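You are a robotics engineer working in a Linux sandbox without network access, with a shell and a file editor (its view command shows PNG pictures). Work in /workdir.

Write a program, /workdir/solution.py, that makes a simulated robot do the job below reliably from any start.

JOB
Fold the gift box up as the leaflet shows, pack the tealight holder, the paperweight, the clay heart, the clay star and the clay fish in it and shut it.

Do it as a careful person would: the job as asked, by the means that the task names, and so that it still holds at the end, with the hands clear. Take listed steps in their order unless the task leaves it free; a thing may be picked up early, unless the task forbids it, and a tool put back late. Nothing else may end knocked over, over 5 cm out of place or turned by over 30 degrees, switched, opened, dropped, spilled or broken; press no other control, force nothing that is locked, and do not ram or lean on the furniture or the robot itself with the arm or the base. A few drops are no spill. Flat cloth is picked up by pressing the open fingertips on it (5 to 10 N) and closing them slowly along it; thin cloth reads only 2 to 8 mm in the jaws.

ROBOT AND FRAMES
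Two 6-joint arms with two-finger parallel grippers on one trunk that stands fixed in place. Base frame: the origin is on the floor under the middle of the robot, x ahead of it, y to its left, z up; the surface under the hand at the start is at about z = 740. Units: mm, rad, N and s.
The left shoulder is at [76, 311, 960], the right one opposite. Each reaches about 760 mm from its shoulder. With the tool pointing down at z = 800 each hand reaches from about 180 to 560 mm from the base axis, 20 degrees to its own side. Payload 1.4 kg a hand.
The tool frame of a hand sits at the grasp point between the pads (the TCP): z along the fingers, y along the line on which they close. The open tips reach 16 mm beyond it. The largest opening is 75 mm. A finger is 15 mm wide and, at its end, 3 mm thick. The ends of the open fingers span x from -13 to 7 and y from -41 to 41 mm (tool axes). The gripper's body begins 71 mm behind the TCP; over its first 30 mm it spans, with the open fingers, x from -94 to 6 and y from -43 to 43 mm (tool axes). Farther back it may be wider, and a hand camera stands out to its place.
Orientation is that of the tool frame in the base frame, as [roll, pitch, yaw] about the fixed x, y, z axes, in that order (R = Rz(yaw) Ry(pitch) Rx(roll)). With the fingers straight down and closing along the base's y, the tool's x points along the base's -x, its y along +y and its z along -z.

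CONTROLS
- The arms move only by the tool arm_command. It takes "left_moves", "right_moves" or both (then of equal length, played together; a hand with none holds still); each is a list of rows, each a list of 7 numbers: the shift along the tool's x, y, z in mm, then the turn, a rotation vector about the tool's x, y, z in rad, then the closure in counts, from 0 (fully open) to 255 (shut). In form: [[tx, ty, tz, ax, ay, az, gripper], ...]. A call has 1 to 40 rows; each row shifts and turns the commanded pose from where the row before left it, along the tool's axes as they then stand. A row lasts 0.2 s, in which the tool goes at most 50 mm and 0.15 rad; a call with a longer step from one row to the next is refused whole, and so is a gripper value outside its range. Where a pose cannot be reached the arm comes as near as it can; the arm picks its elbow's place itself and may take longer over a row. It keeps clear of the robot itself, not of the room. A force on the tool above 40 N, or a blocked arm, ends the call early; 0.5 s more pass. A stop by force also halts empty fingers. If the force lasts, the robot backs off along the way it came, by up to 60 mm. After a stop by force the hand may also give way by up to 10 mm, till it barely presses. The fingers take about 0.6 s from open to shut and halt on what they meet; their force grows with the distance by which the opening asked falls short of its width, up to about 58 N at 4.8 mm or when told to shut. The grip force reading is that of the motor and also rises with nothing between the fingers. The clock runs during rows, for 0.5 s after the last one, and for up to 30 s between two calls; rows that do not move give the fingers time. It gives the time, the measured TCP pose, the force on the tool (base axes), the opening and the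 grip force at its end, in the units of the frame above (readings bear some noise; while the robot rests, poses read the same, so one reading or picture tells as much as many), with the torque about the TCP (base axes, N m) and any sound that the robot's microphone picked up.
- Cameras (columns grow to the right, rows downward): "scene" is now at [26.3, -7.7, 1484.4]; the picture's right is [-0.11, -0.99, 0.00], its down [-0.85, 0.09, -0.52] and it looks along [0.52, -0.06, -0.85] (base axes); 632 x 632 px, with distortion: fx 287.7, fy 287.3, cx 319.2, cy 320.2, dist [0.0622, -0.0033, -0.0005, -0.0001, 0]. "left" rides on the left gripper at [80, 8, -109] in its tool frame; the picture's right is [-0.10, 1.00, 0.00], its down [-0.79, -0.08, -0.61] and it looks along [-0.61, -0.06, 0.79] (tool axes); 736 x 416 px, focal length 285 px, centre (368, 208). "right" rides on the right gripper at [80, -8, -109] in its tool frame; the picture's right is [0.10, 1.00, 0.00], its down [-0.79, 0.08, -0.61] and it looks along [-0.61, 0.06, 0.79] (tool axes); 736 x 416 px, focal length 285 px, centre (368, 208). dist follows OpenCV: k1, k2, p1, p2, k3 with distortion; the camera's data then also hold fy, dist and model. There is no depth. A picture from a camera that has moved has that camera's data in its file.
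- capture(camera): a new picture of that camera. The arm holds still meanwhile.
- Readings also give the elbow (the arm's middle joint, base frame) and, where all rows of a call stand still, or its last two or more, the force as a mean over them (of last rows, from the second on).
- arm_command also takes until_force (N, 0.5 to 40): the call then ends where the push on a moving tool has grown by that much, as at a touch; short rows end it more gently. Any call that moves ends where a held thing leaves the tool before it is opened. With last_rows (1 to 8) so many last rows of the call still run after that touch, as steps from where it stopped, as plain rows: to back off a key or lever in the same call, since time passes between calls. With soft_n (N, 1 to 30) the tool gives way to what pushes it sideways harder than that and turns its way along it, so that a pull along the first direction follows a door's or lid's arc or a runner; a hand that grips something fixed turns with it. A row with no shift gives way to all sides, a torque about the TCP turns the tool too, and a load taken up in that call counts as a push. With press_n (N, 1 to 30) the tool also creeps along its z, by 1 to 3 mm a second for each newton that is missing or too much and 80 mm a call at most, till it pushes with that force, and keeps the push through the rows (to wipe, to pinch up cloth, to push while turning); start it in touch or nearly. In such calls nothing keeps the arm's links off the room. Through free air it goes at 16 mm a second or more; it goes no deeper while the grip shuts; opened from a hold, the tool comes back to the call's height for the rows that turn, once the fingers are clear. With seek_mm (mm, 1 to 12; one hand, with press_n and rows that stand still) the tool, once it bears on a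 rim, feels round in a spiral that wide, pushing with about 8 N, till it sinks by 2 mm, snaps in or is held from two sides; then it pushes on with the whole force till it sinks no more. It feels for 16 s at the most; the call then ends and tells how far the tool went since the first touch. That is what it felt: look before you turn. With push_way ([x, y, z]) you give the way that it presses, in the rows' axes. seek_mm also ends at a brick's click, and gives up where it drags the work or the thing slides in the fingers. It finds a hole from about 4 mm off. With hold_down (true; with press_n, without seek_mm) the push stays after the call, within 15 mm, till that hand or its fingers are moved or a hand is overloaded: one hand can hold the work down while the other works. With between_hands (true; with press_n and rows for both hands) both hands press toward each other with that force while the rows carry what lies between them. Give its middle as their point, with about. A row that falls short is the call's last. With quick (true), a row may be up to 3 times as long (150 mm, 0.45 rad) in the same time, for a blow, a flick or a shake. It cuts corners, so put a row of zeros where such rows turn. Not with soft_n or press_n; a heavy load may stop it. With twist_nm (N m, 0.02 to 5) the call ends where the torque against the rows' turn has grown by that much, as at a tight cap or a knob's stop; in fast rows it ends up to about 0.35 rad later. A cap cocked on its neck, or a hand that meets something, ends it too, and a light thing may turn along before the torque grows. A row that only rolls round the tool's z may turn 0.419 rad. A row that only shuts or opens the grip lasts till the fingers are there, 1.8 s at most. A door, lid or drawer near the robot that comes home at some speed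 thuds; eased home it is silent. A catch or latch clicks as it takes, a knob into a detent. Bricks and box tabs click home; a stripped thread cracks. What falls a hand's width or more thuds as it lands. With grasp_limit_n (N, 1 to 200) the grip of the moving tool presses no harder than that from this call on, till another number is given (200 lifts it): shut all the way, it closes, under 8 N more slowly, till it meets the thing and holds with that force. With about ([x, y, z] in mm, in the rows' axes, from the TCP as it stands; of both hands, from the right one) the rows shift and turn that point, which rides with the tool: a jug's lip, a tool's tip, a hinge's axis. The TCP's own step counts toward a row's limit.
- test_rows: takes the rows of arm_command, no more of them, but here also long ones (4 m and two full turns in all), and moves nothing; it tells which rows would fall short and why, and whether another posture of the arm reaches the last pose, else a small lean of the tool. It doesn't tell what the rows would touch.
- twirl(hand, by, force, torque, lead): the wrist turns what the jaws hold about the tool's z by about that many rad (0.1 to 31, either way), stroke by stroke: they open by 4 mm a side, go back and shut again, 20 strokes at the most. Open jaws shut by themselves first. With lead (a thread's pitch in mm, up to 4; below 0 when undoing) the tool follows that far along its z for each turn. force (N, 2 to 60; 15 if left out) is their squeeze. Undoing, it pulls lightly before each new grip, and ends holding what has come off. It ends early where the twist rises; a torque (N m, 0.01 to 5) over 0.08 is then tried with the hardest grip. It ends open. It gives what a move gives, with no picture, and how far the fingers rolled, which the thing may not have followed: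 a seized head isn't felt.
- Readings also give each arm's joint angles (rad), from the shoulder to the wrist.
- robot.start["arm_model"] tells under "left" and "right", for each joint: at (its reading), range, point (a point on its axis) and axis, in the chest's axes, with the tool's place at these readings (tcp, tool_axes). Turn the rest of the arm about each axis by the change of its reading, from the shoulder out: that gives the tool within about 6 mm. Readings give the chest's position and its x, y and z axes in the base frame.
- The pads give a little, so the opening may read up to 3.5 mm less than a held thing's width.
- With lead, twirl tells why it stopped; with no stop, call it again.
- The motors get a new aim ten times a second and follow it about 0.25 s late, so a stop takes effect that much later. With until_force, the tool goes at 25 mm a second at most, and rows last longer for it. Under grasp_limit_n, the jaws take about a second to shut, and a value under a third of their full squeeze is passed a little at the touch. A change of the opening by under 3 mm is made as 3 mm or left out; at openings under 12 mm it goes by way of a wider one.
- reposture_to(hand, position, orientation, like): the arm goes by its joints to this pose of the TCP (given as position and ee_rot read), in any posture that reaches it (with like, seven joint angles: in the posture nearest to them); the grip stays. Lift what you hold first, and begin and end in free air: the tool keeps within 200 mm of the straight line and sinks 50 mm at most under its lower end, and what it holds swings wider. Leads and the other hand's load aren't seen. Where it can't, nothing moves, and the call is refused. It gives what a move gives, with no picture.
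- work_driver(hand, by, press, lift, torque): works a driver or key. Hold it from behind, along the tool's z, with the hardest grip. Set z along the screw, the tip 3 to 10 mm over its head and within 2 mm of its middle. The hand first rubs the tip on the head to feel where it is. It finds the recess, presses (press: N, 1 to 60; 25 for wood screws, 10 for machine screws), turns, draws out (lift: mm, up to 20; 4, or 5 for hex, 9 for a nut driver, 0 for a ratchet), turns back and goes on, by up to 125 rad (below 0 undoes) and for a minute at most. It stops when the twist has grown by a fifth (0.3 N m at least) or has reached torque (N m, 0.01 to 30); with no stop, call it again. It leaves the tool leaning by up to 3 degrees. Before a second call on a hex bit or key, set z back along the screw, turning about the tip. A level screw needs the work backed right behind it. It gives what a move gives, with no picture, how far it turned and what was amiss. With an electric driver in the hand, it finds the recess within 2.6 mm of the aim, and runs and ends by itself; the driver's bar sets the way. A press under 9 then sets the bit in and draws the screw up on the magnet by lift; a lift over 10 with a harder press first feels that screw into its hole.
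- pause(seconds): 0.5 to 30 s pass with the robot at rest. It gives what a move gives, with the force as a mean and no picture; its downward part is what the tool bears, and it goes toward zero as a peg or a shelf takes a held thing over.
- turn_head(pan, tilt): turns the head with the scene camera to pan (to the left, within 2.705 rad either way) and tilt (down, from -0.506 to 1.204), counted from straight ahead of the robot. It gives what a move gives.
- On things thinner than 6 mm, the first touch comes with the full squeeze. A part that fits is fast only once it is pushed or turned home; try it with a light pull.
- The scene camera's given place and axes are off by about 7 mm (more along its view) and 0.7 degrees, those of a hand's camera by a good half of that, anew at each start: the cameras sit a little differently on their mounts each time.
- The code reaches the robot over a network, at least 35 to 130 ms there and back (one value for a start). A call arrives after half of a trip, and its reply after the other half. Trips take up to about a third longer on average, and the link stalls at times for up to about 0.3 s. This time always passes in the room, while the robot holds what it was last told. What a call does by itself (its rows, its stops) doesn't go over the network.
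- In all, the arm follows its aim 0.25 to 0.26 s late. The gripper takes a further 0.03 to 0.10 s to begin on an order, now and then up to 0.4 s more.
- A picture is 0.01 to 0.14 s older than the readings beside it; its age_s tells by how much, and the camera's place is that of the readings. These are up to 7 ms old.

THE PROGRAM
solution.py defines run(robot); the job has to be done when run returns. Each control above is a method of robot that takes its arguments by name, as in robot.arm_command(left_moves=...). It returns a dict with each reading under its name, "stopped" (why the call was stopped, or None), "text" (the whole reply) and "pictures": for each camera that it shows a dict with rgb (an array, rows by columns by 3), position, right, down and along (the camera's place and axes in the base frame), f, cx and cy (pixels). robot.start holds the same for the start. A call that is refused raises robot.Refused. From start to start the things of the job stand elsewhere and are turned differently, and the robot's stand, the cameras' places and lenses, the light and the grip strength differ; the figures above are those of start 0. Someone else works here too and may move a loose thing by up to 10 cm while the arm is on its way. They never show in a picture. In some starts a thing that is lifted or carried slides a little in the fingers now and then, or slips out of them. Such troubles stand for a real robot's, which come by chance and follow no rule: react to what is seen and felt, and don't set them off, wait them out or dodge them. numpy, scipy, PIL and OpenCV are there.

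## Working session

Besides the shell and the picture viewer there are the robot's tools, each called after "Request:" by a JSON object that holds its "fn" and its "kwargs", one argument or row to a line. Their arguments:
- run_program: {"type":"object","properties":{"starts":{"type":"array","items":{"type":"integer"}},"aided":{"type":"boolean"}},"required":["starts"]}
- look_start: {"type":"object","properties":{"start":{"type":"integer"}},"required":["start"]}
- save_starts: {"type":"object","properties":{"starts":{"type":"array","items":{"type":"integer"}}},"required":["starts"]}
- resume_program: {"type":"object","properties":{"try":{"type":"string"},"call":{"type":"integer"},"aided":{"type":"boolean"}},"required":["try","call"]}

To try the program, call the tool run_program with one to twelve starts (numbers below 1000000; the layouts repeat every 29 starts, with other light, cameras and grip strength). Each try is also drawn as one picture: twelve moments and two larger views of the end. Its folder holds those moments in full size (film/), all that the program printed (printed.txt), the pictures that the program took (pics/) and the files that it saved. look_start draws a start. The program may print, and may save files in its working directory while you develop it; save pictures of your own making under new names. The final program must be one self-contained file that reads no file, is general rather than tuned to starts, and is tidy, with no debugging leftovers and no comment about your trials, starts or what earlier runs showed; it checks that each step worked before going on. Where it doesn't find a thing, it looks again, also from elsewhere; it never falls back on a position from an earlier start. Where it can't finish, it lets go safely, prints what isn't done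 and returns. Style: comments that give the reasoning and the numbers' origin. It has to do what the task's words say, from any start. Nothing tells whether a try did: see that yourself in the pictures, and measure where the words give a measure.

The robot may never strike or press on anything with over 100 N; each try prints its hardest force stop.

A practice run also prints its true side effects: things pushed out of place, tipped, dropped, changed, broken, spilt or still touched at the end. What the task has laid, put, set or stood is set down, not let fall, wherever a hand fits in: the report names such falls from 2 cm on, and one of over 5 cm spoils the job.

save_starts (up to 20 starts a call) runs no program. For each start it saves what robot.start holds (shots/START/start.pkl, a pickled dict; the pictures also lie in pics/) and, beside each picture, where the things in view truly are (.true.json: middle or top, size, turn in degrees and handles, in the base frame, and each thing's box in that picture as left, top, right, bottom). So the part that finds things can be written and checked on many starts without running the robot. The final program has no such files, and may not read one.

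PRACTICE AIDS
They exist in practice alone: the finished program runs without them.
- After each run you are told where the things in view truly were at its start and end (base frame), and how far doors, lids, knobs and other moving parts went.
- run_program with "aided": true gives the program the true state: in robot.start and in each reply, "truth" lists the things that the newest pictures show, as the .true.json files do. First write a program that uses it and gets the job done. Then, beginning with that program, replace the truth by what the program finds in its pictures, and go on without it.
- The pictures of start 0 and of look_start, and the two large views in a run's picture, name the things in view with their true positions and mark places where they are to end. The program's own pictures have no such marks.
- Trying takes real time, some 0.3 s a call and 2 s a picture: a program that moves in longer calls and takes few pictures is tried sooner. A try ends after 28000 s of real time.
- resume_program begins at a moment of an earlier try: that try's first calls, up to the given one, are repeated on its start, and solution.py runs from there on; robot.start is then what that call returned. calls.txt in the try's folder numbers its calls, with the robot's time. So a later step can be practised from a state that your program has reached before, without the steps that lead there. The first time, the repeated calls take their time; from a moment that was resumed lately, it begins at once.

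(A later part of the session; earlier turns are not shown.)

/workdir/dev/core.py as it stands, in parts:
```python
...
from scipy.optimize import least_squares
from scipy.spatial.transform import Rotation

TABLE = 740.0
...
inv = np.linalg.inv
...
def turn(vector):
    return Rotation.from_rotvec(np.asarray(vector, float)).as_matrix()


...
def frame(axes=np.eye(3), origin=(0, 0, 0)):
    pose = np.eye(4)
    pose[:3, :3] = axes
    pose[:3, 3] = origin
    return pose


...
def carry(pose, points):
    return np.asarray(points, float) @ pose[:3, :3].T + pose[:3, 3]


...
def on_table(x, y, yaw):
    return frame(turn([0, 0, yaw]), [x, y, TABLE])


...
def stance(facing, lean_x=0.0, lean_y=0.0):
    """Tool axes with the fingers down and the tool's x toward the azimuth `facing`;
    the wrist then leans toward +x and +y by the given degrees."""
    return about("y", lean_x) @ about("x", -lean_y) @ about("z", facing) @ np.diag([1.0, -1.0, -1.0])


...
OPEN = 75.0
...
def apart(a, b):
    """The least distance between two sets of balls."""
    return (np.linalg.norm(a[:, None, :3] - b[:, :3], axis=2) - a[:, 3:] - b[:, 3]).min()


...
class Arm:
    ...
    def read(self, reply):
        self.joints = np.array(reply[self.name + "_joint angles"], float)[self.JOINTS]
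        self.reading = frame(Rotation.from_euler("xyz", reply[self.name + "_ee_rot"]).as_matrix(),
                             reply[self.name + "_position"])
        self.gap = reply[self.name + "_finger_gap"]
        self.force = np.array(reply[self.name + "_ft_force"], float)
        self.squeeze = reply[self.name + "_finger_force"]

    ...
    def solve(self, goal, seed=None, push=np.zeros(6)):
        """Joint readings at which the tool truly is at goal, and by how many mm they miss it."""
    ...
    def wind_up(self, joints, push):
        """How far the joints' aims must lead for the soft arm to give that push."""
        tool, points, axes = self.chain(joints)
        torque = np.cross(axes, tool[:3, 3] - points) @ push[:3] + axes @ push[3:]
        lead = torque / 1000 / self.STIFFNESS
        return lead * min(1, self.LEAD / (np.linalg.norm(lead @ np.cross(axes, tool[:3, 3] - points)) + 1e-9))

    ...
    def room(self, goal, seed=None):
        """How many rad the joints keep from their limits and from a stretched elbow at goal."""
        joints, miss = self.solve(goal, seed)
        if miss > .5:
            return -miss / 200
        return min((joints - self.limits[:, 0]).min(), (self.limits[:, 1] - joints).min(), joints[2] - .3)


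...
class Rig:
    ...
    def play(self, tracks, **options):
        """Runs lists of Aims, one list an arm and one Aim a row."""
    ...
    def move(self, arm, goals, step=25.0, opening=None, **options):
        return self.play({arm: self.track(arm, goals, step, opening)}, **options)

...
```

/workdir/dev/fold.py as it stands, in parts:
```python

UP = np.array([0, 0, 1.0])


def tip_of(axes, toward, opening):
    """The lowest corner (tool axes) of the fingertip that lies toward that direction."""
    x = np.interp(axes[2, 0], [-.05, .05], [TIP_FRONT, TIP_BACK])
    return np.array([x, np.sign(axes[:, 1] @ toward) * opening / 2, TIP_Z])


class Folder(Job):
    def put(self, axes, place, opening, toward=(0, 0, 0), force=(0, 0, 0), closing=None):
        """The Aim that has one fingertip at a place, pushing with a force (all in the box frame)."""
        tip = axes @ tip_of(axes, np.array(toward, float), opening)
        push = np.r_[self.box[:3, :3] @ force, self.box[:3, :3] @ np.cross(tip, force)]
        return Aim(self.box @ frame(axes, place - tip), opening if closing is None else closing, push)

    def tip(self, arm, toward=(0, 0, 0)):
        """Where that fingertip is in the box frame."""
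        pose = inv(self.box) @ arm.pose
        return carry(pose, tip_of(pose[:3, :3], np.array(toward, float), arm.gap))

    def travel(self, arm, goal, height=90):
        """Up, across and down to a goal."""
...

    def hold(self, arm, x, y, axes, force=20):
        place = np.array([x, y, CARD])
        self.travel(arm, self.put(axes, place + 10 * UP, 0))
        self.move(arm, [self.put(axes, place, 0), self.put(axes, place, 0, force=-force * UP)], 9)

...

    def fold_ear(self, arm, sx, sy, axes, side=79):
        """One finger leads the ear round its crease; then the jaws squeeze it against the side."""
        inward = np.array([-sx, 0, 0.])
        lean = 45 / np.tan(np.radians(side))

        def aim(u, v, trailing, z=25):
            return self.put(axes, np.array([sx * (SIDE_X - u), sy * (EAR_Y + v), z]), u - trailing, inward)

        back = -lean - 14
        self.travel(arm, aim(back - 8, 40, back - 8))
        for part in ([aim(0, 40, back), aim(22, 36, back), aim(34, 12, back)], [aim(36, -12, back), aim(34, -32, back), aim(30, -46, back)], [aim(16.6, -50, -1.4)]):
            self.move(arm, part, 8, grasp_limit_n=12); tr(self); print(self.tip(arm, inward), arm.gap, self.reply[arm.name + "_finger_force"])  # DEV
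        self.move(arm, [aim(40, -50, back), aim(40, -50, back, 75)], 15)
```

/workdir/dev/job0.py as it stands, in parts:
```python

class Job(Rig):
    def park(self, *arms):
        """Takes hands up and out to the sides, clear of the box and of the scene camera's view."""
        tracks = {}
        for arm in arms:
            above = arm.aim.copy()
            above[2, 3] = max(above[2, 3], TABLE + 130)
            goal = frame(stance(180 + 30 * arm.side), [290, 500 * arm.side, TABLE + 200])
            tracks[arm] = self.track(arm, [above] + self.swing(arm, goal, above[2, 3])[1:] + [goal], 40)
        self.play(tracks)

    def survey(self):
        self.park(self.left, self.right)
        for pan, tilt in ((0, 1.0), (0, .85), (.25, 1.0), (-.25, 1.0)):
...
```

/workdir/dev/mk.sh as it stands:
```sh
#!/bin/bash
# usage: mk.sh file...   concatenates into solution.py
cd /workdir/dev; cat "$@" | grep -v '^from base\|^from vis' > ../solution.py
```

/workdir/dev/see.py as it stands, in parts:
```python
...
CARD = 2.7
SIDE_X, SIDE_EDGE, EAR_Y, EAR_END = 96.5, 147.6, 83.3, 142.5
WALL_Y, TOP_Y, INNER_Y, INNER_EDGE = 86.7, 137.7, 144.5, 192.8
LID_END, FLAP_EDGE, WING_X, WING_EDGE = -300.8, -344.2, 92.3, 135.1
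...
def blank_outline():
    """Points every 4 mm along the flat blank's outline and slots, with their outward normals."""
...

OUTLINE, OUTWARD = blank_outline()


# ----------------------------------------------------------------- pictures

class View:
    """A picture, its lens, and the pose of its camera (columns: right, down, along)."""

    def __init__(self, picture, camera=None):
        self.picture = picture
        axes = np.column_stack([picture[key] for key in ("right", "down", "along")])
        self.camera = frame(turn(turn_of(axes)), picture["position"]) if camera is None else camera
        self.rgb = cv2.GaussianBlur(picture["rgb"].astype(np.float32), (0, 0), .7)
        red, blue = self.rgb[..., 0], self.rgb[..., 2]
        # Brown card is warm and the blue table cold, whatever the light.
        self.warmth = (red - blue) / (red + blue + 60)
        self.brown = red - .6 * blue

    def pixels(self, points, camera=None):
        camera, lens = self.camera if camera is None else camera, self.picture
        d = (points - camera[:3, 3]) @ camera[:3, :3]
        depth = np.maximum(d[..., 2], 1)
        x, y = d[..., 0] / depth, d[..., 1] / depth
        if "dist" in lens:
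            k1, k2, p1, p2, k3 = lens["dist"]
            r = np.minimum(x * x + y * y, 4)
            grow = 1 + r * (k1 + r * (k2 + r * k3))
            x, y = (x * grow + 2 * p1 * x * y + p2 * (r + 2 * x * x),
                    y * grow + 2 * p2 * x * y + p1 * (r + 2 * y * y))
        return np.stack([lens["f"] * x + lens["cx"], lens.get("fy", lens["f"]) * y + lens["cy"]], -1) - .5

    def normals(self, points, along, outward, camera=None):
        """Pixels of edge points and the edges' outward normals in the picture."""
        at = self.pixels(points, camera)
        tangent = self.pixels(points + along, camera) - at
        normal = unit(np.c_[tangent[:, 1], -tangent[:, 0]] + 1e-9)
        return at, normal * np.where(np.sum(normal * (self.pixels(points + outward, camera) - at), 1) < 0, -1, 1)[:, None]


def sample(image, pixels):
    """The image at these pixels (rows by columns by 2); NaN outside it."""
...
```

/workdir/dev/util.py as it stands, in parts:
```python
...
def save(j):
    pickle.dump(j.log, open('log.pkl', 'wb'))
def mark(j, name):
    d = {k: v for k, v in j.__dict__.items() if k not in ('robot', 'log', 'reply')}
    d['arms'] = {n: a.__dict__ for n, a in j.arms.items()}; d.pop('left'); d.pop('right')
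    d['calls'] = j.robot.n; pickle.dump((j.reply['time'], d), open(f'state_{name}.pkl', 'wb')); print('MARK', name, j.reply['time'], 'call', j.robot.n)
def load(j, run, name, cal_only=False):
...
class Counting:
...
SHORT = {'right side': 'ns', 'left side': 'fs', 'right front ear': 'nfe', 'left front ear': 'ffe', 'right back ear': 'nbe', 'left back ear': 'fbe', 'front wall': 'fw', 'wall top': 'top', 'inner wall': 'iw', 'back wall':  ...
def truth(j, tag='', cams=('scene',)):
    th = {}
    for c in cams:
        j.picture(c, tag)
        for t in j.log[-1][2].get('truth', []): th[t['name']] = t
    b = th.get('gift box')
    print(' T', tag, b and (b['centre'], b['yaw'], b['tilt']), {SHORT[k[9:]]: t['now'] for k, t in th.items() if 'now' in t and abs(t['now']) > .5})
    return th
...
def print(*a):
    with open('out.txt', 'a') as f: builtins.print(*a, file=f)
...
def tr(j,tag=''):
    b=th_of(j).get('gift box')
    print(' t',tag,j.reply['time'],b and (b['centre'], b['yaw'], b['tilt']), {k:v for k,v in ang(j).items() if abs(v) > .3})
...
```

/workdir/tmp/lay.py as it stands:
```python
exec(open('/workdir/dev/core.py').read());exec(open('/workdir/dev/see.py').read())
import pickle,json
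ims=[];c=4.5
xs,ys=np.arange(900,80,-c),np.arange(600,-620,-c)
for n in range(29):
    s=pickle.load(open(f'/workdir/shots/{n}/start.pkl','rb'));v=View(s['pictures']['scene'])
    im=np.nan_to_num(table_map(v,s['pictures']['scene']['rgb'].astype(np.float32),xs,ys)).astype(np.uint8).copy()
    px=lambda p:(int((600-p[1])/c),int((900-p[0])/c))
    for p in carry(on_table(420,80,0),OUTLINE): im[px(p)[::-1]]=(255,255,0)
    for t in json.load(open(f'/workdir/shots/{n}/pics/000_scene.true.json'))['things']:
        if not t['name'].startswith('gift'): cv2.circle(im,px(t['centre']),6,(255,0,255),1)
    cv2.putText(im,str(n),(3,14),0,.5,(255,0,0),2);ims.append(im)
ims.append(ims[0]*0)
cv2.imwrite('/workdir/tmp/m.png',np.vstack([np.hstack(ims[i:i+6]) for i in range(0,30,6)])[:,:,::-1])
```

```bash
cd /workdir && for r in 008 009 010 017; do echo "=== $r"; sed -n '/^def run/,$p' runs/${r}_start18/solution.py | cut -c1-220; cat runs/${r}_start18/out.txt runs/${r}_start18/printed.txt 2>/dev/null | cut -c1-150 | head -14; done
```

```text
=== 008
def run(robot):
    j=Job(Counting(robot));L,R=j.left,j.right;load(j,'007','cal')
    H=stance(200,-5,-25);hp=(TIP_FRONT,0,TIP_Z)
    j.move(R,j.swing(R,at(j,H,(0,-65,60),hp),800),40,opening=0)
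    j.move(R,[at(j,H,(0,-65,z),hp) for z in (10,-30)],10);show(j,R,'hold',hp)
    truth(j)
    p=(TIP_FRONT,-37.5,TIP_Z)
    for lean,pre in ((-12,20),(-12,35),(-30,25)):
        A=stance(90,lean,15)
        j.move(L,j.swing(L,at(j,A,(-165,60,50),p),790),40)
        print('try',lean,pre)
        for x,z in ((-160,6),(-155,1),(-149,0),(-140,0),(-147+pre,0),(-147+pre,3),(-147+pre,6),(-147+pre,10),(-147+pre,16),(-147+pre+4,24)):
            j.move(L,at(j,A,(x,60,z),p),10);show(j,L,'',p)
            if z>0 and x>-148: th=truth(j,f'{x},{z}',('left',))
        if th['gift box right side']['now']>10: break
    for x,z in ((-110,35),(-95,40),(-80,38),(-65,32)):
        j.move(L,at(j,A,(x,60,z),p),10);show(j,L,'',p);truth(j,f'{x},{z}',('left',))
    j.move(L,[at(j,A,(-130,60,45),p),at(j,A,(-130,60,80),p)],10);truth(j,'rel',('left',))
    robot.pause(seconds=10)
    truth(j,'',('left','scene'))
    save(j)
   hold r aim [ -0. -65. -30.] is [  4.4 -56.9   1.1] rot [2.6 0.  0. ] F [-2.  -4.2 13.1] gap 0.0
 T  ([416.0, 104.0, 741.0], -178.0, 0) {}
try -12 20
    l aim [-160.   60.    6.] is [-159.2   59.6    6.5] rot [-0.1 -0.3  0.3] F [-1.  -1.5 -2.1] gap 75.0
    l aim [-155.   60.    1.] is [-155.5   62.1    0.7] rot [0.  0.1 0.3] F [-1.7  0.1  1.7] gap 75.0
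    l aim [-149.   60.    0.] is [-152.9   61.9    0.9] rot [-0.1  1.   0.2] F [-2.8  1.5  2.2] gap 75.0
    l aim [-140.   60.    0.] is [-150.6   62.6    0.5] rot [-0.1  2.3  0.2] F [-3.8  1.1  2.2] gap 75.0
    l aim [-127.   60.    0.] is [-143.    62.8    0.5] rot [-0.1  3.4  0.1] F [-3.9  0.9  3. ] gap 75.0
    l aim [-127.   60.    3.] is [-139.5   65.     1.3] rot [0.4 2.8 0.2] F [-2.   0.2  0. ] gap 75.0
 T -127,3 ([418.0, 106.0, 741.0], -179.0, 0) {}
    l aim [-127.   60.    6.] is [-138.4   65.1    3.6] rot [0.4 2.7 0.1] F [-2.2 -0.6 -2.8] gap 75.0
 T -127,6 ([419.0, 107.0, 741.0], -179.0, 0) {}
    l aim [-127.   60.   10.] is [-129.6   61.4    9.6] rot [-0.1  1.1  0.2] F [-0.1 -0.3 -1.7] gap 75.0
 T -127,10 ([419.0, 107.0, 741.0], -179.0, 0) {}
=== 009
def run(robot):
    j=Job(Counting(robot));L,R=j.left,j.right;load(j,'007','cal')
    D=[]
    def rec(a): D.append((a.name,a.aim_joints.copy(),a.joints.copy(),a.force.copy(),np.array(j.reply[a.name+'_wrist_torque']),*a.chain(a.joints)))
    hp=(TIP_FRONT,0,TIP_Z)
    for H,xy in ((stance(180,0,0),(-20,260)),(stance(120,-10,25),(0,280))):
        j.move(L,j.swing(L,at(j,H,(*xy,60),hp),800),40,opening=0)
        j.move(L,at(j,H,(*xy,5),hp),15);rec(L)
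        for d in ((0,0,-15),(0,0,-40),(25,0,-40),(-25,0,-40),(0,25,-40),(0,-25,-40),(0,0,-60),(0,0,-20),(0,0,20)):
            j.move(L,at(j,H,np.r_[xy,0]+d,hp),15);rec(L);show(j,L,'',hp)
    j.move(L,at(j,H,(*xy,3),hp),15)
    r=robot.arm_command(left_moves=[[0,0,0,0,0,0,255]]*10,press_n=15,hold_down=True);j.take(r);show(j,L,'press',hp)
    j.take(robot.arm_command(left_moves=[[0,0,-20,0,0,0,255]]));show(j,L,'back20',hp)
    j.take(robot.arm_command(left_moves=[[0,0,-20,0,0,0,255]]));show(j,L,'back40',hp)
    j.take(robot.arm_command(left_moves=[[0,0,10,0,0,0,255]]*8,until_force=4));show(j,L,'until',hp)
    j.take(robot.arm_command(left_moves=[[0,0,-20,0,0,0,255]]));show(j,L,'back20',hp)
    pickle.dump(D,open('D.pkl','wb'))
    l aim [-20. 260. -15.] is [-17.4 260.9  -1.8] rot [ 0.1 -0.5  0.1] F [ 0.1  0.6 10.9] gap 0.0
    l aim [-20. 260. -40.] is [-17.3 261.7  -4.4] rot [ 0.1 -0.1  0.1] F [-4.2  0.3 23.6] gap 0.0
    l aim [  5. 260. -40.] is [-16.  260.3  -3. ] rot [-0.3  4.8  0.1] F [-4.  -0.2 20.2] gap 0.0
    l aim [-45. 260. -40.] is [-18.5 263.6  -4.4] rot [ 0.6 -4.5  0.3] F [ 3.  -0.5 24.6] gap 0.0
    l aim [-20. 285. -40.] is [-17.4 265.6  -4.1] rot [-4.2  0.3  0.4] F [-3.8 -4.6 21.3] gap 0.0
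    l aim [-20. 235. -40.] is [-17.5 258.3  -4.1] rot [4.6 0.6 0.1] F [-3.5  4.1 20.4] gap 0.0
    l aim [-20. 260. -60.] is [-18.2 262.2  -8.1] rot [ 0.8  1.5 -0.1] F [-5.6 -1.  33.3] gap 0.0
    l aim [-20. 260. -20.] is [-17.  262.5  -1.8] rot [ 0.9  0.3 -0.1] F [ 2.6 -0.2 10.9] gap 0.0
    l aim [-20. 260.  20.] is [-18.7 260.9  20.6] rot [ 0.3  0.1 -0.1] F [ 1.7  0.4 -2.6] gap 0.0
    l aim [  0. 280. -15.] is [  0.7 280.4  -1.2] rot [-0.  -0.4  0.2] F [-3.3 -1.   9.5] gap 0.0
    l aim [  0. 280. -40.] is [  1.2 280.1  -4.3] rot [-1.7  0.3  1.8] F [-6.5  1.1 25. ] gap 0.0
    l aim [ 25. 280. -40.] is [  2.1 278.6  -3.8] rot [-2.   5.5  3.2] F [-10.1   1.7  24. ] gap 0.0
    l aim [-25. 280. -40.] is [ -0.1 281.9  -4.2] rot [-2.1 -4.7  1.6] F [-2.8  1.4 24.5] gap 0.0
    l aim [  0. 305. -40.] is [  1.  284.2  -3.9] rot [-6.4 -0.   2.1] F [-7.  -3.4 23.7] gap 0.0
=== 010
def run(robot):
    j=Job(Counting(robot));L,R=j.left,j.right;load(j,'007','cal')
    H=stance(250,0,-20);hp=(TIP_FRONT,0,TIP_Z);hx=(40,-10)
    j.move(R,j.swing(R,at(j,H,(*hx,60),hp),800),40,opening=0)
    j.move(R,[at(j,H,(*hx,10),hp),at(j,H,(*hx,2),hp),at(j,H,(*hx,0),hp,F=(0,0,-25))],10);show(j,R,'hold',hp)
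    truth(j)
    p=(TIP_FRONT,-37.5,TIP_Z);y=10
    for lean,pre in ((-8,5),(-8,8),(-18,8)):
        A=stance(90,lean,20)
        j.move(L,j.swing(L,at(j,A,(-160,y,50),p),790),40)
        print('try',lean,pre)
        for x,z,f in ((-155,6,0),(-151,0,0),(-147,0,2),(-147,0,pre),(-147,3,pre),(-147,6,pre),(-147,10,pre),(-147,14,pre),(-145,20,pre),(-140,26,pre/2)):
            j.move(L,at(j,A,(x,y,z),p,F=(f,0,0)),10);show(j,L,'',p)
            if z>0 and x>-148: th=truth(j,f'{x},{z}',('left',))
        if th['gift box right side']['now']>10: break
    else: save(j);return
    for x,z in ((-110,35),(-95,40),(-80,38),(-65,32)):
        j.move(L,at(j,A,(x,y,z),p),10);show(j,L,'',p);truth(j,f'{x},{z}',('left',))
    j.move(L,[at(j,A,(-130,y,45),p),at(j,A,(-130,y,80),p)],10);truth(j,'rel',('left',))
    robot.pause(seconds=10)
    truth(j,'',('left','scene'))
    save(j)
   hold r aim [ 40. -10.  -0.] is [ 34.5 -13.1  -5.3] rot [-1.2  1.2 -0. ] F [-2.2 -1.2 25.1] gap 0.0
 T  ([412.0, 99.0, 741.0], -178.0, 0) {}
try -8 5
    l aim [-155.   10.    6.] is [-154.1    8.7    7.2] rot [-0.3 -0.2  0.2] F [-0.9 -0.2  0.1] gap 75.0
    l aim [-151.   10.    0.] is [-151.9   11.     0.2] rot [-0.   0.1  0.1] F [-2.7  3.6  2.6] gap 75.0
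    l aim [-147.   10.    0.] is [-145.1   11.2    1. ] rot [-0.1 -0.5  0.3] F [-0.6 -0.1 -0.8] gap 75.0
    l aim [-147.   10.    0.] is [-143.3   12.6    0.8] rot [ 0.1 -0.8  0.3] F [-7.8  1.2  2.3] gap 75.0
    l aim [-147.   10.    3.] is [-143.2   12.3    1.4] rot [ 0.1 -0.8  0.3] F [-3.6  0.6 -2.4] gap 75.0
 T -147,3 ([412.0, 99.0, 741.0], -178.0, 0) {}
    l aim [-147.   10.    6.] is [-143.    12.1    4.1] rot [ 0.1 -0.9  0.3] F [-4.1  0.3 -1.9] gap 75.0
 T -147,6 ([412.0, 99.0, 741.0], -178.0, 0) {'ns': 3.3}
    l aim [-147.   10.   10.] is [-142.3   12.4    7.9] rot [ 0.2 -1.   0.3] F [-1.9  0.1 -3.2] gap 75.0
 T -147,10 ([412.0, 99.0, 741.0], -178.0, 0) {}
    l aim [-147.   10.   14.] is [-110.2   -2.    23.6] rot [-2.4 -7.5  0.9] F [ 2.5 -1.7 -3.1] gap 75.0
=== 017
def run(robot):
    j=Job(Counting(robot));L,R=j.left,j.right;load(j,'007','cal',True);j.robot.n=92
    j.box[:2,3]=(415,99);y=0
    def P(lean,x,z=CARD,F=None,gap=75,w=None):
        return at(j,stance(90,lean,0),(x,y,z),(0,(gap if w is None else w)/2,TIP_Z),F=F,gap=gap)
    def pr(t): print(t,L.gap,j.reply['left_finger_force'],ang(j).get('ns'),carry(inv(j.box)@L.pose,[(0,L.gap/2,TIP_Z),(0,-L.gap/2,TIP_Z)])[:,::2].ravel(),L.force,th_of(j)['gift box']['centre'])
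    x=-89;j.move(L,[P(30,x,50,gap=62),P(0,x,30,gap=62)],30);truth(j,'',('left',))
    F=(0,0,-22)
    for cyc in range(4):
        j.box[:2,3]=th_of(j)['gift box']['centre'][:2]
        g=51*np.cos(np.radians(ang(j)['ns']))+15
        j.move(L,[P(-2,x,10,gap=g),P(-2,x,gap=g),P(-2,x,F=F,gap=g)],10);pr('down')
        while L.gap<g+2 and g>3:
            gs=[max(g-3.3*i,0) for i in (1,2,3)];g=gs[-1]
            j.play({L:[P(-2,x,F=F,gap=k) for k in gs]},grasp_limit_n=10);pr('shut')
        if L.gap<8: break
        w=L.gap
        for a in (10,20,30,38):
            j.move(L,P(a,x,F=F,gap=0,w=w),8);pr(a)
        j.move(L,[P(a,x,gap=0,w=w),P(a,x,10,gap=w+15),P(0,x,15,gap=w+15)],20);pr('rel')
    x=-95
    for a in (0,15,30,40):
        j.move(L,P(a,x,F=(0,0,-10),gap=0,w=3),8);pr(a)
        j.play({L:[P(a,x,F=(0,0,-10),gap=0,w=3)]*3},grasp_limit_n=30);pr(a);truth(j,'',('left',))
        j.move(L,[P(a,x,5,gap=0,w=3),P(a,x,5,gap=50),P(a-30,x,5,gap=50)],15);pr('rel')
        j.move(L,[P(0,x+2,gap=50)]);j.play({L:[P(0,x+2,F=(0,0,-10),gap=k) for k in np.arange(46,-1,-4)]},grasp_limit_n=10);pr('grip')
    mark(j,'ns');save(j)
 T  ([415.0, 99.0, 741.0], -178.0, 0) {'ns': 25.7}
down 62.5 1.0 25.7 [ -91.4   -0.8 -153.8   -1.6] [ 0.2 -1.1 18.9] [415.0, 99.0, 741.0]
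shut 56.2 11.7 25.8 [ -91.1   -0.9 -147.3   -2. ] [-1.9 -1.  19.7] [414.0, 99.0, 741.0]
10 53.5 7.8 39.9 [ -89.5   -0.2 -142.3    8.5] [ 0.8 -2.  17.7] [414.0, 99.0, 741.0]
20 48.4 7.1 50.1 [ -90.7   -0.3 -136.5   15.4] [ 0.  -1.  18.5] [415.0, 99.0, 741.0]
30 42.4 19.1 58.3 [ -92.5   -0.1 -129.5   20.6] [ 1.8 -2.4 17.7] [418.0, 98.0, 741.0]
38 42.4 10.4 65.8 [ -91.    -1.  -125.2   24.1] [-2.9  0.5 17.5] [418.0, 98.0, 741.0]
rel 71.5 0.0 32.5 [ -87.4   14.2 -158.9   14.1] [ 3.7 -4.2 -2.4] [419.0, 98.0, 741.0]
down 59.5 0.3 32.5 [ -91.8   -1.3 -151.3   -2.1] [ 0.1 -2.5 20.2] [419.0, 98.0, 741.0]
shut 49.6 4.3 33.8 [ -93.6   -0.7 -143.2   -1.9] [ 0.  -2.2 18.5] [419.0, 98.0, 741.0]
shut 44.1 6.8 36.7 [ -96.2   -0.7 -140.3   -1. ] [-1.6 -1.1 19.5] [419.0, 98.0, 741.0]
10 39.6 7.1 50.2 [ -96.5   -0.6 -135.4    6.9] [-3.2  0.5 19.7] [420.0, 98.0, 741.0]
20 37.5 12.3 60.9 [ -94.8   -0.2 -130.1   12.6] [-1.3 -0.8 18.6] [420.0, 98.0, 741.0]
30 37.0 9.4 71.1 [ -93.2   -0.8 -125.4   17.5] [-4.7  1.  19.5] [420.0, 98.0, 741.0]
```

```bash
cd /workdir && python3 tmp/lay.py
```

```text
(no output)
```

View /workdir/tmp/m.png

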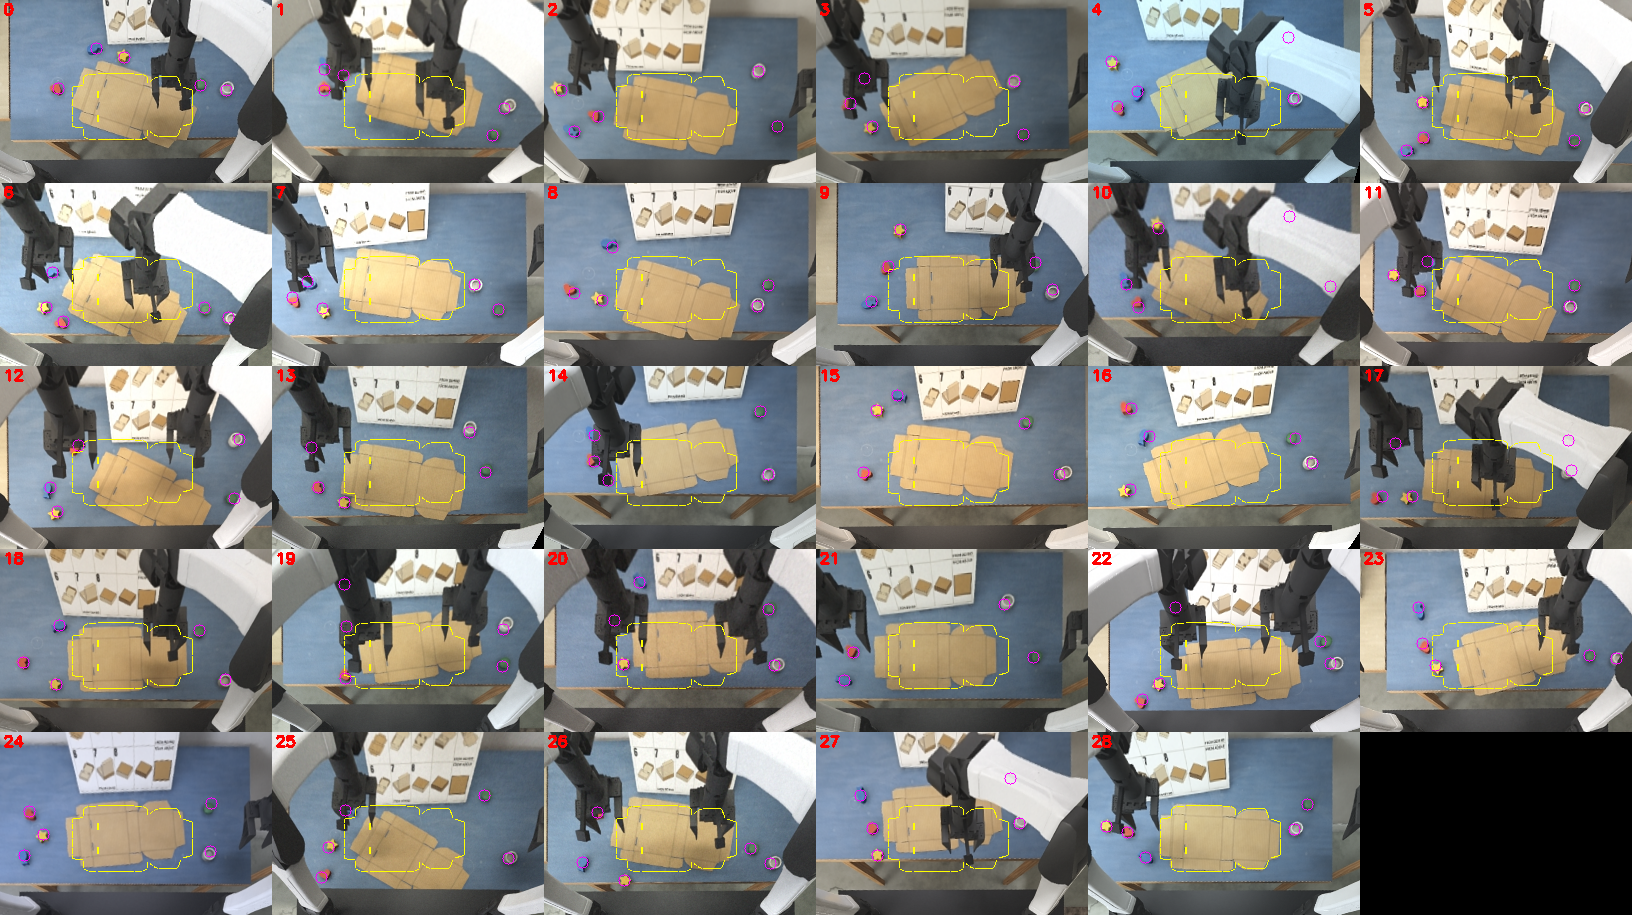

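```bash
cd /workdir
python3 - <<'E'
s=open('dev/see.py').read()
s=s.replace('''OUTLINE, OUTWARD = blank_outline()
''','''OUTLINE, OUTWARD = blank_outline()

# A panel: what it hangs on, the middle of its crease, the way it extends when flat, and its corners.
Panel = namedtuple("Panel", "parent hinge out corners")


def panel_table():
    def strip(parent, y, half, end, end_half):
        return Panel(parent, (0, y), (0, np.sign(y)), [(-half, y), (half, y), (end_half, end), (-end_half, end)])

    panels = {"front": strip("floor", WALL_Y, 96, TOP_Y, 96), "top": strip("front", TOP_Y, 96, INNER_Y, 94),
              "inner": strip("top", INNER_Y, 93.8, INNER_EDGE, 91), "back": strip("floor", -WALL_Y, 96, -TOP_Y, 96),
              "lid": strip("back", -TOP_Y, WING_X, LID_END, WING_X), "flap": strip("lid", LID_END, 87.3, FLAP_EDGE, 75.7)}
    for name, sx in (("far", 1), ("near", -1)):
        panels[name + " side"] = Panel("floor", (sx * SIDE_X, 0), (sx, 0), np.array(
            [(SIDE_X, -EAR_Y), (SIDE_EDGE, -EAR_Y), (SIDE_EDGE, EAR_Y), (SIDE_X, EAR_Y)]) * [sx, 1])
        panels[name + " wing"] = Panel("lid", (sx * WING_X, -235), (sx, 0), np.array(
            [(WING_X, -142), (109.9, -152), (124, -170), (WING_EDGE, -191.6), (WING_EDGE, -278), (WING_X, -295)]) * [sx, 1])
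        for end, sy in (("front", 1), ("back", -1)):
            panels[f"{name} {end} ear"] = Panel(name + " side", (sx * 122, sy * EAR_Y), (0, sy), np.array(
                [(99, EAR_Y), (145.7, EAR_Y), (145.7, 122.4), (135.6, EAR_END), (99, EAR_END)]) * [sx, sy])
    panels["floor"] = Panel(None, (0, 0), (0, 0), [(-SIDE_X, -WALL_Y), (SIDE_X, -WALL_Y), (SIDE_X, WALL_Y), (-SIDE_X, WALL_Y)])
    return {name: Panel(parent, np.r_[hinge, CARD / 2], np.r_[out, 0.], np.c_[corners, np.full(len(corners), CARD / 2)])
            for name, (parent, hinge, out, corners) in panels.items()}


PANELS = panel_table()
UP = np.array([0, 0, 1.0])


def panel_pose(name, angles):
    """What the folds (degrees, by panel) do to a panel's points, in the box frame."""
    parent, hinge, out, _ = PANELS[name]
    if parent is None:
        return np.eye(4)
    axes = turn(np.radians(angles[name]) * np.cross(out, UP))
    return panel_pose(parent, angles) @ frame(axes, hinge - axes @ hinge)


def raised_balls(angles):
    """Balls along the rims of the panels that stand off the table."""
    balls = [np.zeros((0, 3))]
    for name, panel in PANELS.items():
        corners = carry(panel_pose(name, angles), panel.corners)
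        balls += [np.linspace(a, b, int(np.linalg.norm(b - a) / 12) + 2) for a, b in zip(corners, np.roll(corners, 1, 0))]
    balls = np.vstack(balls)
    balls = balls[balls[:, 2] > 8]
    return np.c_[balls, np.full(len(balls), 2)]
''')
open('dev/see.py','w').write(s)
s=open('dev/core.py').read()
s=s.replace('''    return (np.linalg.norm(a[:, None, :3] - b[:, :3], axis=2) - a[:, 3:] - b[:, 3]).min()''','''    return (cdist(a[:, :3], b[:, :3]) - a[:, 3:] - b[:, 3]).min(initial=999)''').replace('from scipy.spatial.transform','from scipy.spatial.distance import cdist\nfrom scipy.spatial.transform')
open('dev/core.py','w').write(s)
s=open('dev/job0.py').read()
s=s.replace('''class Job(Rig):
''','''class Job(Rig):
    def __init__(self, robot):
        super().__init__(robot)
        self.angles = dict.fromkeys(PANELS, 0.0)

''')
open('dev/job0.py','w').write(s)
s=open('dev/fold.py').read()
s=s.replace('''UP = np.array([0, 0, 1.0])


''','')
a=s.index('    def hold(');b=s.index('    def fold_ear(')
s=s[:a]+'''    def brace(self, arm, spots, worker, plan, force=22):
        """Presses the card down at one of the spots, in the stance that leaves the other arm's plan most room."""
        swept, joints = [], None
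        for aim in plan:
            joints = worker.solve(aim.pose, joints)[0]
            swept.append(worker.balls(joints, aim.opening))
        swept, card = np.vstack(swept), raised_balls(self.angles)
        card[:, :3] = carry(self.box, card[:, :3])
        options = []
        for spot in spots:
            for facing in (-60, -30, 0, 30, 60):
                for lean_x, lean_y in ((0, 10), (0, 28), (-18, 20), (18, 20)):
                    axes = stance(180 + facing, lean_x, lean_y * arm.side)
                    aim = self.put(axes, np.r_[spot, CARD], 0, force=-force * UP)
                    joints = arm.solve(aim.pose)[0]
                    wound = joints + arm.wind_up(joints, aim.push)
                    balls = arm.balls(joints, 0)
                    scores = (apart(balls, swept), apart(arm.balls(wound, 0), swept), 3 * apart(balls, card),
                              150 * arm.room(aim.pose, joints), 3 * (balls[2:, 2] - balls[2:, 3] - TABLE + 10).min())
                    options.append((min(*scores, 45) - 25 * np.abs(wound - joints)[3:].sum(), spot, axes, (facing, lean_x, lean_y, np.round(scores))))
        score, spot, axes, note = max(options, key=lambda option: option[0])
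        print("brace", round(score), spot, note)  # DEV
        place = np.r_[spot, CARD]
        self.travel(arm, self.put(axes, place + 10 * UP, 0))
        self.move(arm, [self.put(axes, place, 0), self.put(axes, place, 0, force=-force * UP)], 9)

    def let_go(self, arm, rise=70):
        above = arm.aim.copy()
        above[2, 3] += 4
        higher = above.copy()
        higher[2, 3] += rise
        self.move(arm, [above, higher], 14)

    def pinch(self, arm, hinge, out, length, axes, inset=5, top=22):
        """Lifts a flat panel's edge: one finger stands by the crease, the other nips the edge, and the hand tips."""
        spindle, anchor = np.cross(out, UP), hinge * [1, 1, 0] - inset * out + CARD * UP

        def aim(tilt, opening, press=0, rise=0, closing=None):
            return self.put(turn(np.radians(tilt) * spindle) @ axes, anchor + rise * UP, opening, -out, -press * UP, closing)

        nip = length + inset
        wide, level = nip + 8, -3
        self.travel(arm, aim(level, wide, rise=10))
        good = 0
        for _ in range(5):
            self.move(arm, [aim(level, wide), aim(level, wide, 26)], 9)
            self.play({arm: [aim(level, max(g, nip), 26, closing=g) for g in (nip + 4, nip, nip - 4, *[nip - 14] * 4)]}, grasp_limit_n=14)
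            held = arm.gap
            print("pinch", held - length, arm.squeeze, self.tip(arm, -out), self.tip(arm, out), arm.force)  # DEV
            self.play({arm: [aim(tilt, nip, 26, closing=nip - 14) for tilt in np.arange(level, top, 1.5)]})
            print(arm.gap - length, arm.squeeze, arm.force); tr(self)  # DEV
            good += arm.squeeze > 3
            self.play({arm: [aim(top, wide, 24)] * 2 + [aim(tilt, wide, 20) for tilt in np.linspace(top, level, 6)]})
            self.move(arm, [aim(level, wide), aim(level, wide, rise=5)], 12); tr(self, "rest")
            if good == 2:
                break
        self.let_go(arm)

    def arc(self, hinge, out, length, axes, rest, angle, stiffness=.085):
        """Aims that fold a raised panel on to an angle, with the flat inner face of one finger."""
        aims = []
        for a in np.r_[np.arange(rest, angle - 5, 12), angle]:
            c, s = np.cos(np.radians(a)), np.sin(np.radians(a))
            force = stiffness * min(a - rest, .4 * a + 7)
            if a < 90:
                place = hinge + (length * c + s) * out + max(min(length * s - 11, (length - 12) * s), 0) * UP
                push = -max(4.5, force) * out
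            else:
                place = hinge + ((length - 12) * c + s) * out + ((length - 12) * s - c) * UP
                push = force * (c * UP - s * out)
            aims.append(self.put(axes, place, np.interp(a, [35, 80], [OPEN, 34]), out, push))
        start = hinge + (length + 7) * out
        return [self.put(axes, start + 45 * UP, OPEN, out), self.put(axes, start, OPEN, out), self.put(axes, start - 6 * out, OPEN, out)] + aims \\
            + [self.put(axes, hinge - 12 * out + (length - 5) * UP, 34, out), self.put(axes, hinge + 14 * out + (length - 5) * UP, 34, out),
               self.put(axes, hinge + 14 * out + (length + 25) * UP, 34, out)]

    def push_over(self, arm, plan, out):
        self.travel(arm, plan[0], 45)
        for part in (plan[1:4], plan[4:6], plan[6:8], plan[8:11], plan[11:-3], plan[-3:]):
            self.move(arm, part, 10); tr(self); print(self.tip(arm, out), carry(inv(self.box) @ arm.aim, tip_of(self.box[:3, :3].T @ arm.aim[:3, :3], out, arm.opening)), arm.force)  # DEV

'''+s[b:]
open('dev/fold.py','w').write(s)
s=open('dev/util.py').read()
s+='''LONG = dict(ns='near side', fs='far side', nfe='near front ear', ffe='far front ear', nbe='near back ear', fbe='far back ear', fw='front', top='top', iw='inner', bw='back', lid='lid', flap='flap', nw='near wing', fwg='far wing')
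def sync(j, cams=('scene',)):
    th = truth(j, '', cams); b = th.get('gift box')
    if b: j.box = on_table(b['centre'][0], b['centre'][1], np.radians(b['yaw'] - 180))
    for k, t in th.items():
        if 'now' in t: j.angles[LONG[SHORT[k[9:]]]] = t['now']
'''
open('dev/util.py','w').write(s)
E
cat > dev/e12.py <<'E'
def run(robot):
    j=Folder(Counting(robot));L,R=j.left,j.right;load(j,'007','cal');sync(j)
    for name,ly in (('far side',10),('near side',0)):
        P=PANELS[name];j.pinch(L,P.hinge+[0,25,0],P.out,51,stance(90,0,ly));sync(j,('left',))
    mark(j,'pinched')
    for name,lx in (('near side',-10),('far side',5)):
        P=PANELS[name];plan=j.arc(P.hinge+[0,50,0],P.out,51,stance(90,lx,22),j.angles[name],143)
        j.travel(L,plan[0]);j.nearest=999
        j.brace(R,[(-P.out[0]*x,-60) for x in (0,25,50)],L,plan);sync(j,('left',))
        j.push_over(L,plan,P.out);j.let_go(R);sync(j,('left',));print('nearest',j.nearest);j.park(R)
    j.park(L);sync(j);mark(j,'sides')
    save(j)
E
dev/mk.sh core.py see.py job0.py fold.py util.py e12.py
```

```text
(no output)
```

Request:
{"fn": "resume_program", "kwargs": {
  "try": "runs/007_start18",
  "call": 47,
  "aided": true
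}}

```text
start 18: the program ran to its end; ended at 266 s after 65 calls; force stops 0; side effects: none; picture: runs/023_start18/film.png
truly, at the start (base frame, mm): gift box middle [412.0, 99.0, 741.0], turned -178.0 degrees; tealight holder middle [312.0, -414.0, 749.0], turned 127.0 degrees; gift box inside top [412.0, 97.0, 743.0], turned -178.0 degrees; paperweight middle [535.0, -299.0, 749.0], turned -63.0 degrees; clay heart middle [388.0, 496.0, 748.0], turned 177.0 degrees; clay star middle [292.0, 346.0, 748.0], turned -171.0 degrees; clay fish middle [554.0, 331.0, 748.0], turned 111.0 degrees; gift box right lid wing middle [307.0, -127.0, 741.0], turned to 0.0 degrees (shut 90.0, open 0.0); gift box right back ear middle [294.0, -17.0, 741.0], turned to 0.0 degrees (shut 90.0, open 0.0); gift box lid middle [419.0, -121.0, 741.0], turned to 0.0 degrees (shut 90.0, open 0.0); gift box back wall middle [416.0, -14.0, 741.0], turned to -0.0 degrees (shut 90.0, open 0.0); gift box lid flap middle [422.0, -223.0, 741.0], turned to 0.0 degrees (shut 90.0, open 0.0); gift box right side middle [290.0, 95.0, 741.0], turned to 0.0 degrees (shut 90.0, open 0.0); gift box left lid wing middle [531.0, -120.0, 741.0], turned to 0.0 degrees (shut 90.0, open 0.0); gift box left back ear middle [538.0, -9.0, 741.0], turned to 0.0 degrees (shut 90.0, open 0.0); gift box left side middle [534.0, 102.0, 741.0], turned to 0.0 degrees (shut 90.0, open 0.0)
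truly, at the end (base frame, mm): gift box middle [405.0, 106.0, 741.0], turned -177.0 degrees; tealight holder middle [312.0, -414.0, 749.0], turned 127.0 degrees; gift box inside top [405.0, 104.0, 743.0], turned -177.0 degrees; paperweight middle [535.0, -299.0, 749.0], turned -63.0 degrees; clay heart middle [388.0, 496.0, 748.0], turned 177.0 degrees; clay star middle [292.0, 346.0, 748.0], turned -171.0 degrees; clay fish middle [554.0, 331.0, 748.0], turned 111.0 degrees; gift box inner wall middle [395.0, 275.0, 742.0], turned to -0.0 degrees (shut 90.0, open 0.0); gift box wall top middle [397.0, 247.0, 742.0], turned to -0.0 degrees (shut 90.0, open 0.0); gift box right front ear middle [277.0, 211.0, 746.0], turned to 0.0 degrees (shut 90.0, open 0.0); gift box front wall middle [399.0, 218.0, 742.0], turned to 0.2 degrees (shut 90.0, open 0.0); gift box lid flap middle [424.0, -215.0, 742.0], turned to 0.0 degrees (shut 90.0, open 0.0); gift box left front ear middle [512.0, 225.0, 761.0], turned to 0.0 degrees (shut 90.0, open 0.0); gift box right lid wing middle [306.0, -123.0, 742.0], turned to 0.0 degrees (shut 90.0, open 0.0); gift box right side middle [284.0, 99.0, 746.0], turned to 10.7 degrees (shut 90.0, open 0.0)
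truly, parts that move: gift box right lid wing turns from 90 (shut) to 0 (open) degrees: 0 at the start, 0 to 0 on the way, 0 at the end; gift box right back ear turns from 90 (shut) to 0 (open) degrees: 0 at the start, 0 to 0.1 on the way, 0 at the end; gift box lid turns from 90 (shut) to 0 (open) degrees: 0 at the start, -0.2 to 0 on the way, -0.2 at the end; gift box back wall turns from 90 (shut) to 0 (open) degrees: -0 at the start, -0 to 0.2 on the way, 0.2 at the end; gift box lid flap turns from 90 (shut) to 0 (open) degrees: 0 at the start, 0 to 0 on the way, 0 at the end; gift box right side turns from 90 (shut) to 0 (open) degrees: 0 at the start, 0 to 32.2 on the way, 10.7 at the end; gift box left lid wing turns from 90 (shut) to 0 (open) degrees: 0 at the start, 0 to 0 on the way, 0 at the end; gift box left back ear turns from 90 (shut) to 0 (open) degrees: 0 at the start, 0 to 0.1 on the way, 0 at the end
```

```bash
cd /workdir && dev/o
```

```text
11:59
 T  ([412.0, 99.0, 741.0], -178.0, 0) {}
pinch 6.0 12.5 [92.9 26.6 -2.6] [149.8  26.4  -5.3] [ 2.3 -1.9 24.3]
3.799999999999997 8.2 [ 4.2 -1.6 16.5]
 t  120.1 ([414.0, 99.0, 741.0], -178.0, 0) {'fs': 26.1}
 t rest 124.1 ([414.0, 99.0, 741.0], -178.0, 0) {'fs': 6.6}
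pinch 4.899999999999999 12.7 [94.7 24.7 -1.5] [150.6  24.5  -3.8] [ 0.3 -1.1 23.7]
-3.799999999999997 14.0 [ 3.9 -2.5 15.6]
 t  143.1 ([411.0, 99.0, 741.0], -178.0, 0) {'fs': 28.9}
 t rest 147.1 ([410.0, 99.0, 741.0], -178.0, 0) {'fs': 8.1}
 T  ([410.0, 99.0, 741.0], -178.0, 0) {'fs': 8.1}
pinch 5.399999999999999 12.3 [-95.9  24.8  -0.3] [-152.3   24.8   -2.2] [-0.6 -1.6 23.9]
3.799999999999997 11.7 [-1.7 -1.2 23.5]
 t  172.0 ([409.0, 99.0, 741.0], -178.0, 0) {'ns': 25.7, 'fs': 8.1}
 t rest 176.0 ([409.0, 99.0, 741.0], -178.0, 0) {'ns': 6.5, 'fs': 8.1}
pinch 4.0 12.9 [-97.1  25.1  -0.1] [-152.    25.1   -2.1] [-0.5 -3.  23. ]
2.3999999999999986 11.8 [-1.8 -1.  23.4]
 t  189.6 ([409.0, 99.0, 741.0], -178.0, 0) {'ns': 32.2, 'fs': 8.2}
 t rest 193.7 ([409.0, 99.0, 741.0], -178.0, 0) {'ns': 10.0, 'fs': 8.2}
 T  ([409.0, 99.0, 741.0], -178.0, 0) {'ns': 10.0, 'fs': 8.2}
MARK pinched 195.5 call 76
brace 37 (np.float64(50.0), -60) (30, -18, 20, array([ 57.,  57., 238., 169.,  42.]))
 T  ([409.0, 99.0, 741.0], -178.0, 0) {'ns': 10.0, 'fs': 8.2}
 t  212.3 ([409.0, 99.0, 741.0], -178.0, 0) {'ns': 9.2, 'fs': 8.2}
[-145.2   51.8    2.2] [-146.9   50.     1.3] [-7.6  3.4  1.4]
 t  213.5 ([411.0, 101.0, 741.0], -179.0, 0) {'ns': 25.4, 'fs': 8.2}
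[-138.5   56.1   16.8] [-139.3   50.    18.9] [ 1.6 -1.9 -3.6]
 t  215.1 ([414.0, 102.0, 741.0], 179.0, 0) {'ns': 10.7, 'fs': 8.2}
[-90.8  41.7  45.3] [-124.4   50.    33.6] [-2.9  1.6 -0.2]
 t  216.4 ([414.0, 102.0, 741.0], 179.0, 0) {'ns': 10.7, 'fs': 8.2}
[-68.1  42.9  51.8] [-94.8  50.   40.3] [ 1.8 -1.  -0.9]
 t  217.8 ([414.0, 102.0, 741.0], 179.0, 0) {'ns': 10.7, 'fs': 8.2}
[-53.   54.   25.4] [-66.   50.   25.6] [-0.9  0.2  2.4]
 t  220.2 ([414.0, 102.0, 741.0], 179.0, 0) {'ns': 10.7, 'fs': 8.2}
[-111.9   51.2   77.2] [-110.5   50.    77.3] [-0.2  0.8 -1.3]
 T  ([414.0, 102.0, 741.0], 179.0, 0) {'ns': 10.7, 'fs': 8.2}
nearest 58.90892586605558
brace 37 (np.float64(-50.0), -60) (-60, 18, 20, array([ 45.,  84., 226.,  54.,  44.]))
 T  ([414.0, 102.0, 741.0], 179.0, 0) {'fs': 8.2, 'ns': 10.7}
 t  245.7 ([414.0, 102.0, 741.0], 179.0, 0) {'fs': 11.0, 'ns': 10.7}
[145.7  48.9   2.2] [147.1  50.    1.4] [-3.7  1.8  1.8]
 t  246.9 ([413.0, 103.0, 741.0], 180.0, 0) {'fs': 23.7, 'ns': 10.7}
[141.9  50.   13.9] [140.2  50.   17.5] [ 7.3  0.1 -1.7]
 t  248.2 ([407.0, 106.0, 741.0], -178.0, 0) {'fs': 35.9, 'ns': 10.7}
[128.   58.5  24.5] [125.7  50.   32.7] [-1.2  2.4 -1.9]
 t  249.6 ([406.0, 106.0, 741.0], -177.0, 0) {'fs': 61.7, 'ns': 10.7}
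[109.3  58.8  39.2] [96.  50.  40.4] [11.   0.5 -1.3]
 t  251.2 ([406.0, 106.0, 741.0], -177.0, 0) {'fs': 99.3, 'ns': 10.7}
[80.4 55.  27.8] [66.  50.  25.6] [ 6.7 -0.1  4.4]
 t  253.6 ([405.0, 106.0, 741.0], -177.0, 0) {'fs': 49.6, 'ns': 10.7}
[109.8  51.1  73.5] [110.5  50.   77.4] [-7.2  1.3 -0.7]
 T  ([405.0, 106.0, 741.0], -177.0, 0) {'fs': 49.6, 'ns': 10.7}
nearest 43.31874595897686
 T  ([405.0, 106.0, 741.0], -177.0, 0) {'ns': 10.7}
MARK sides 265.7 call 112
```

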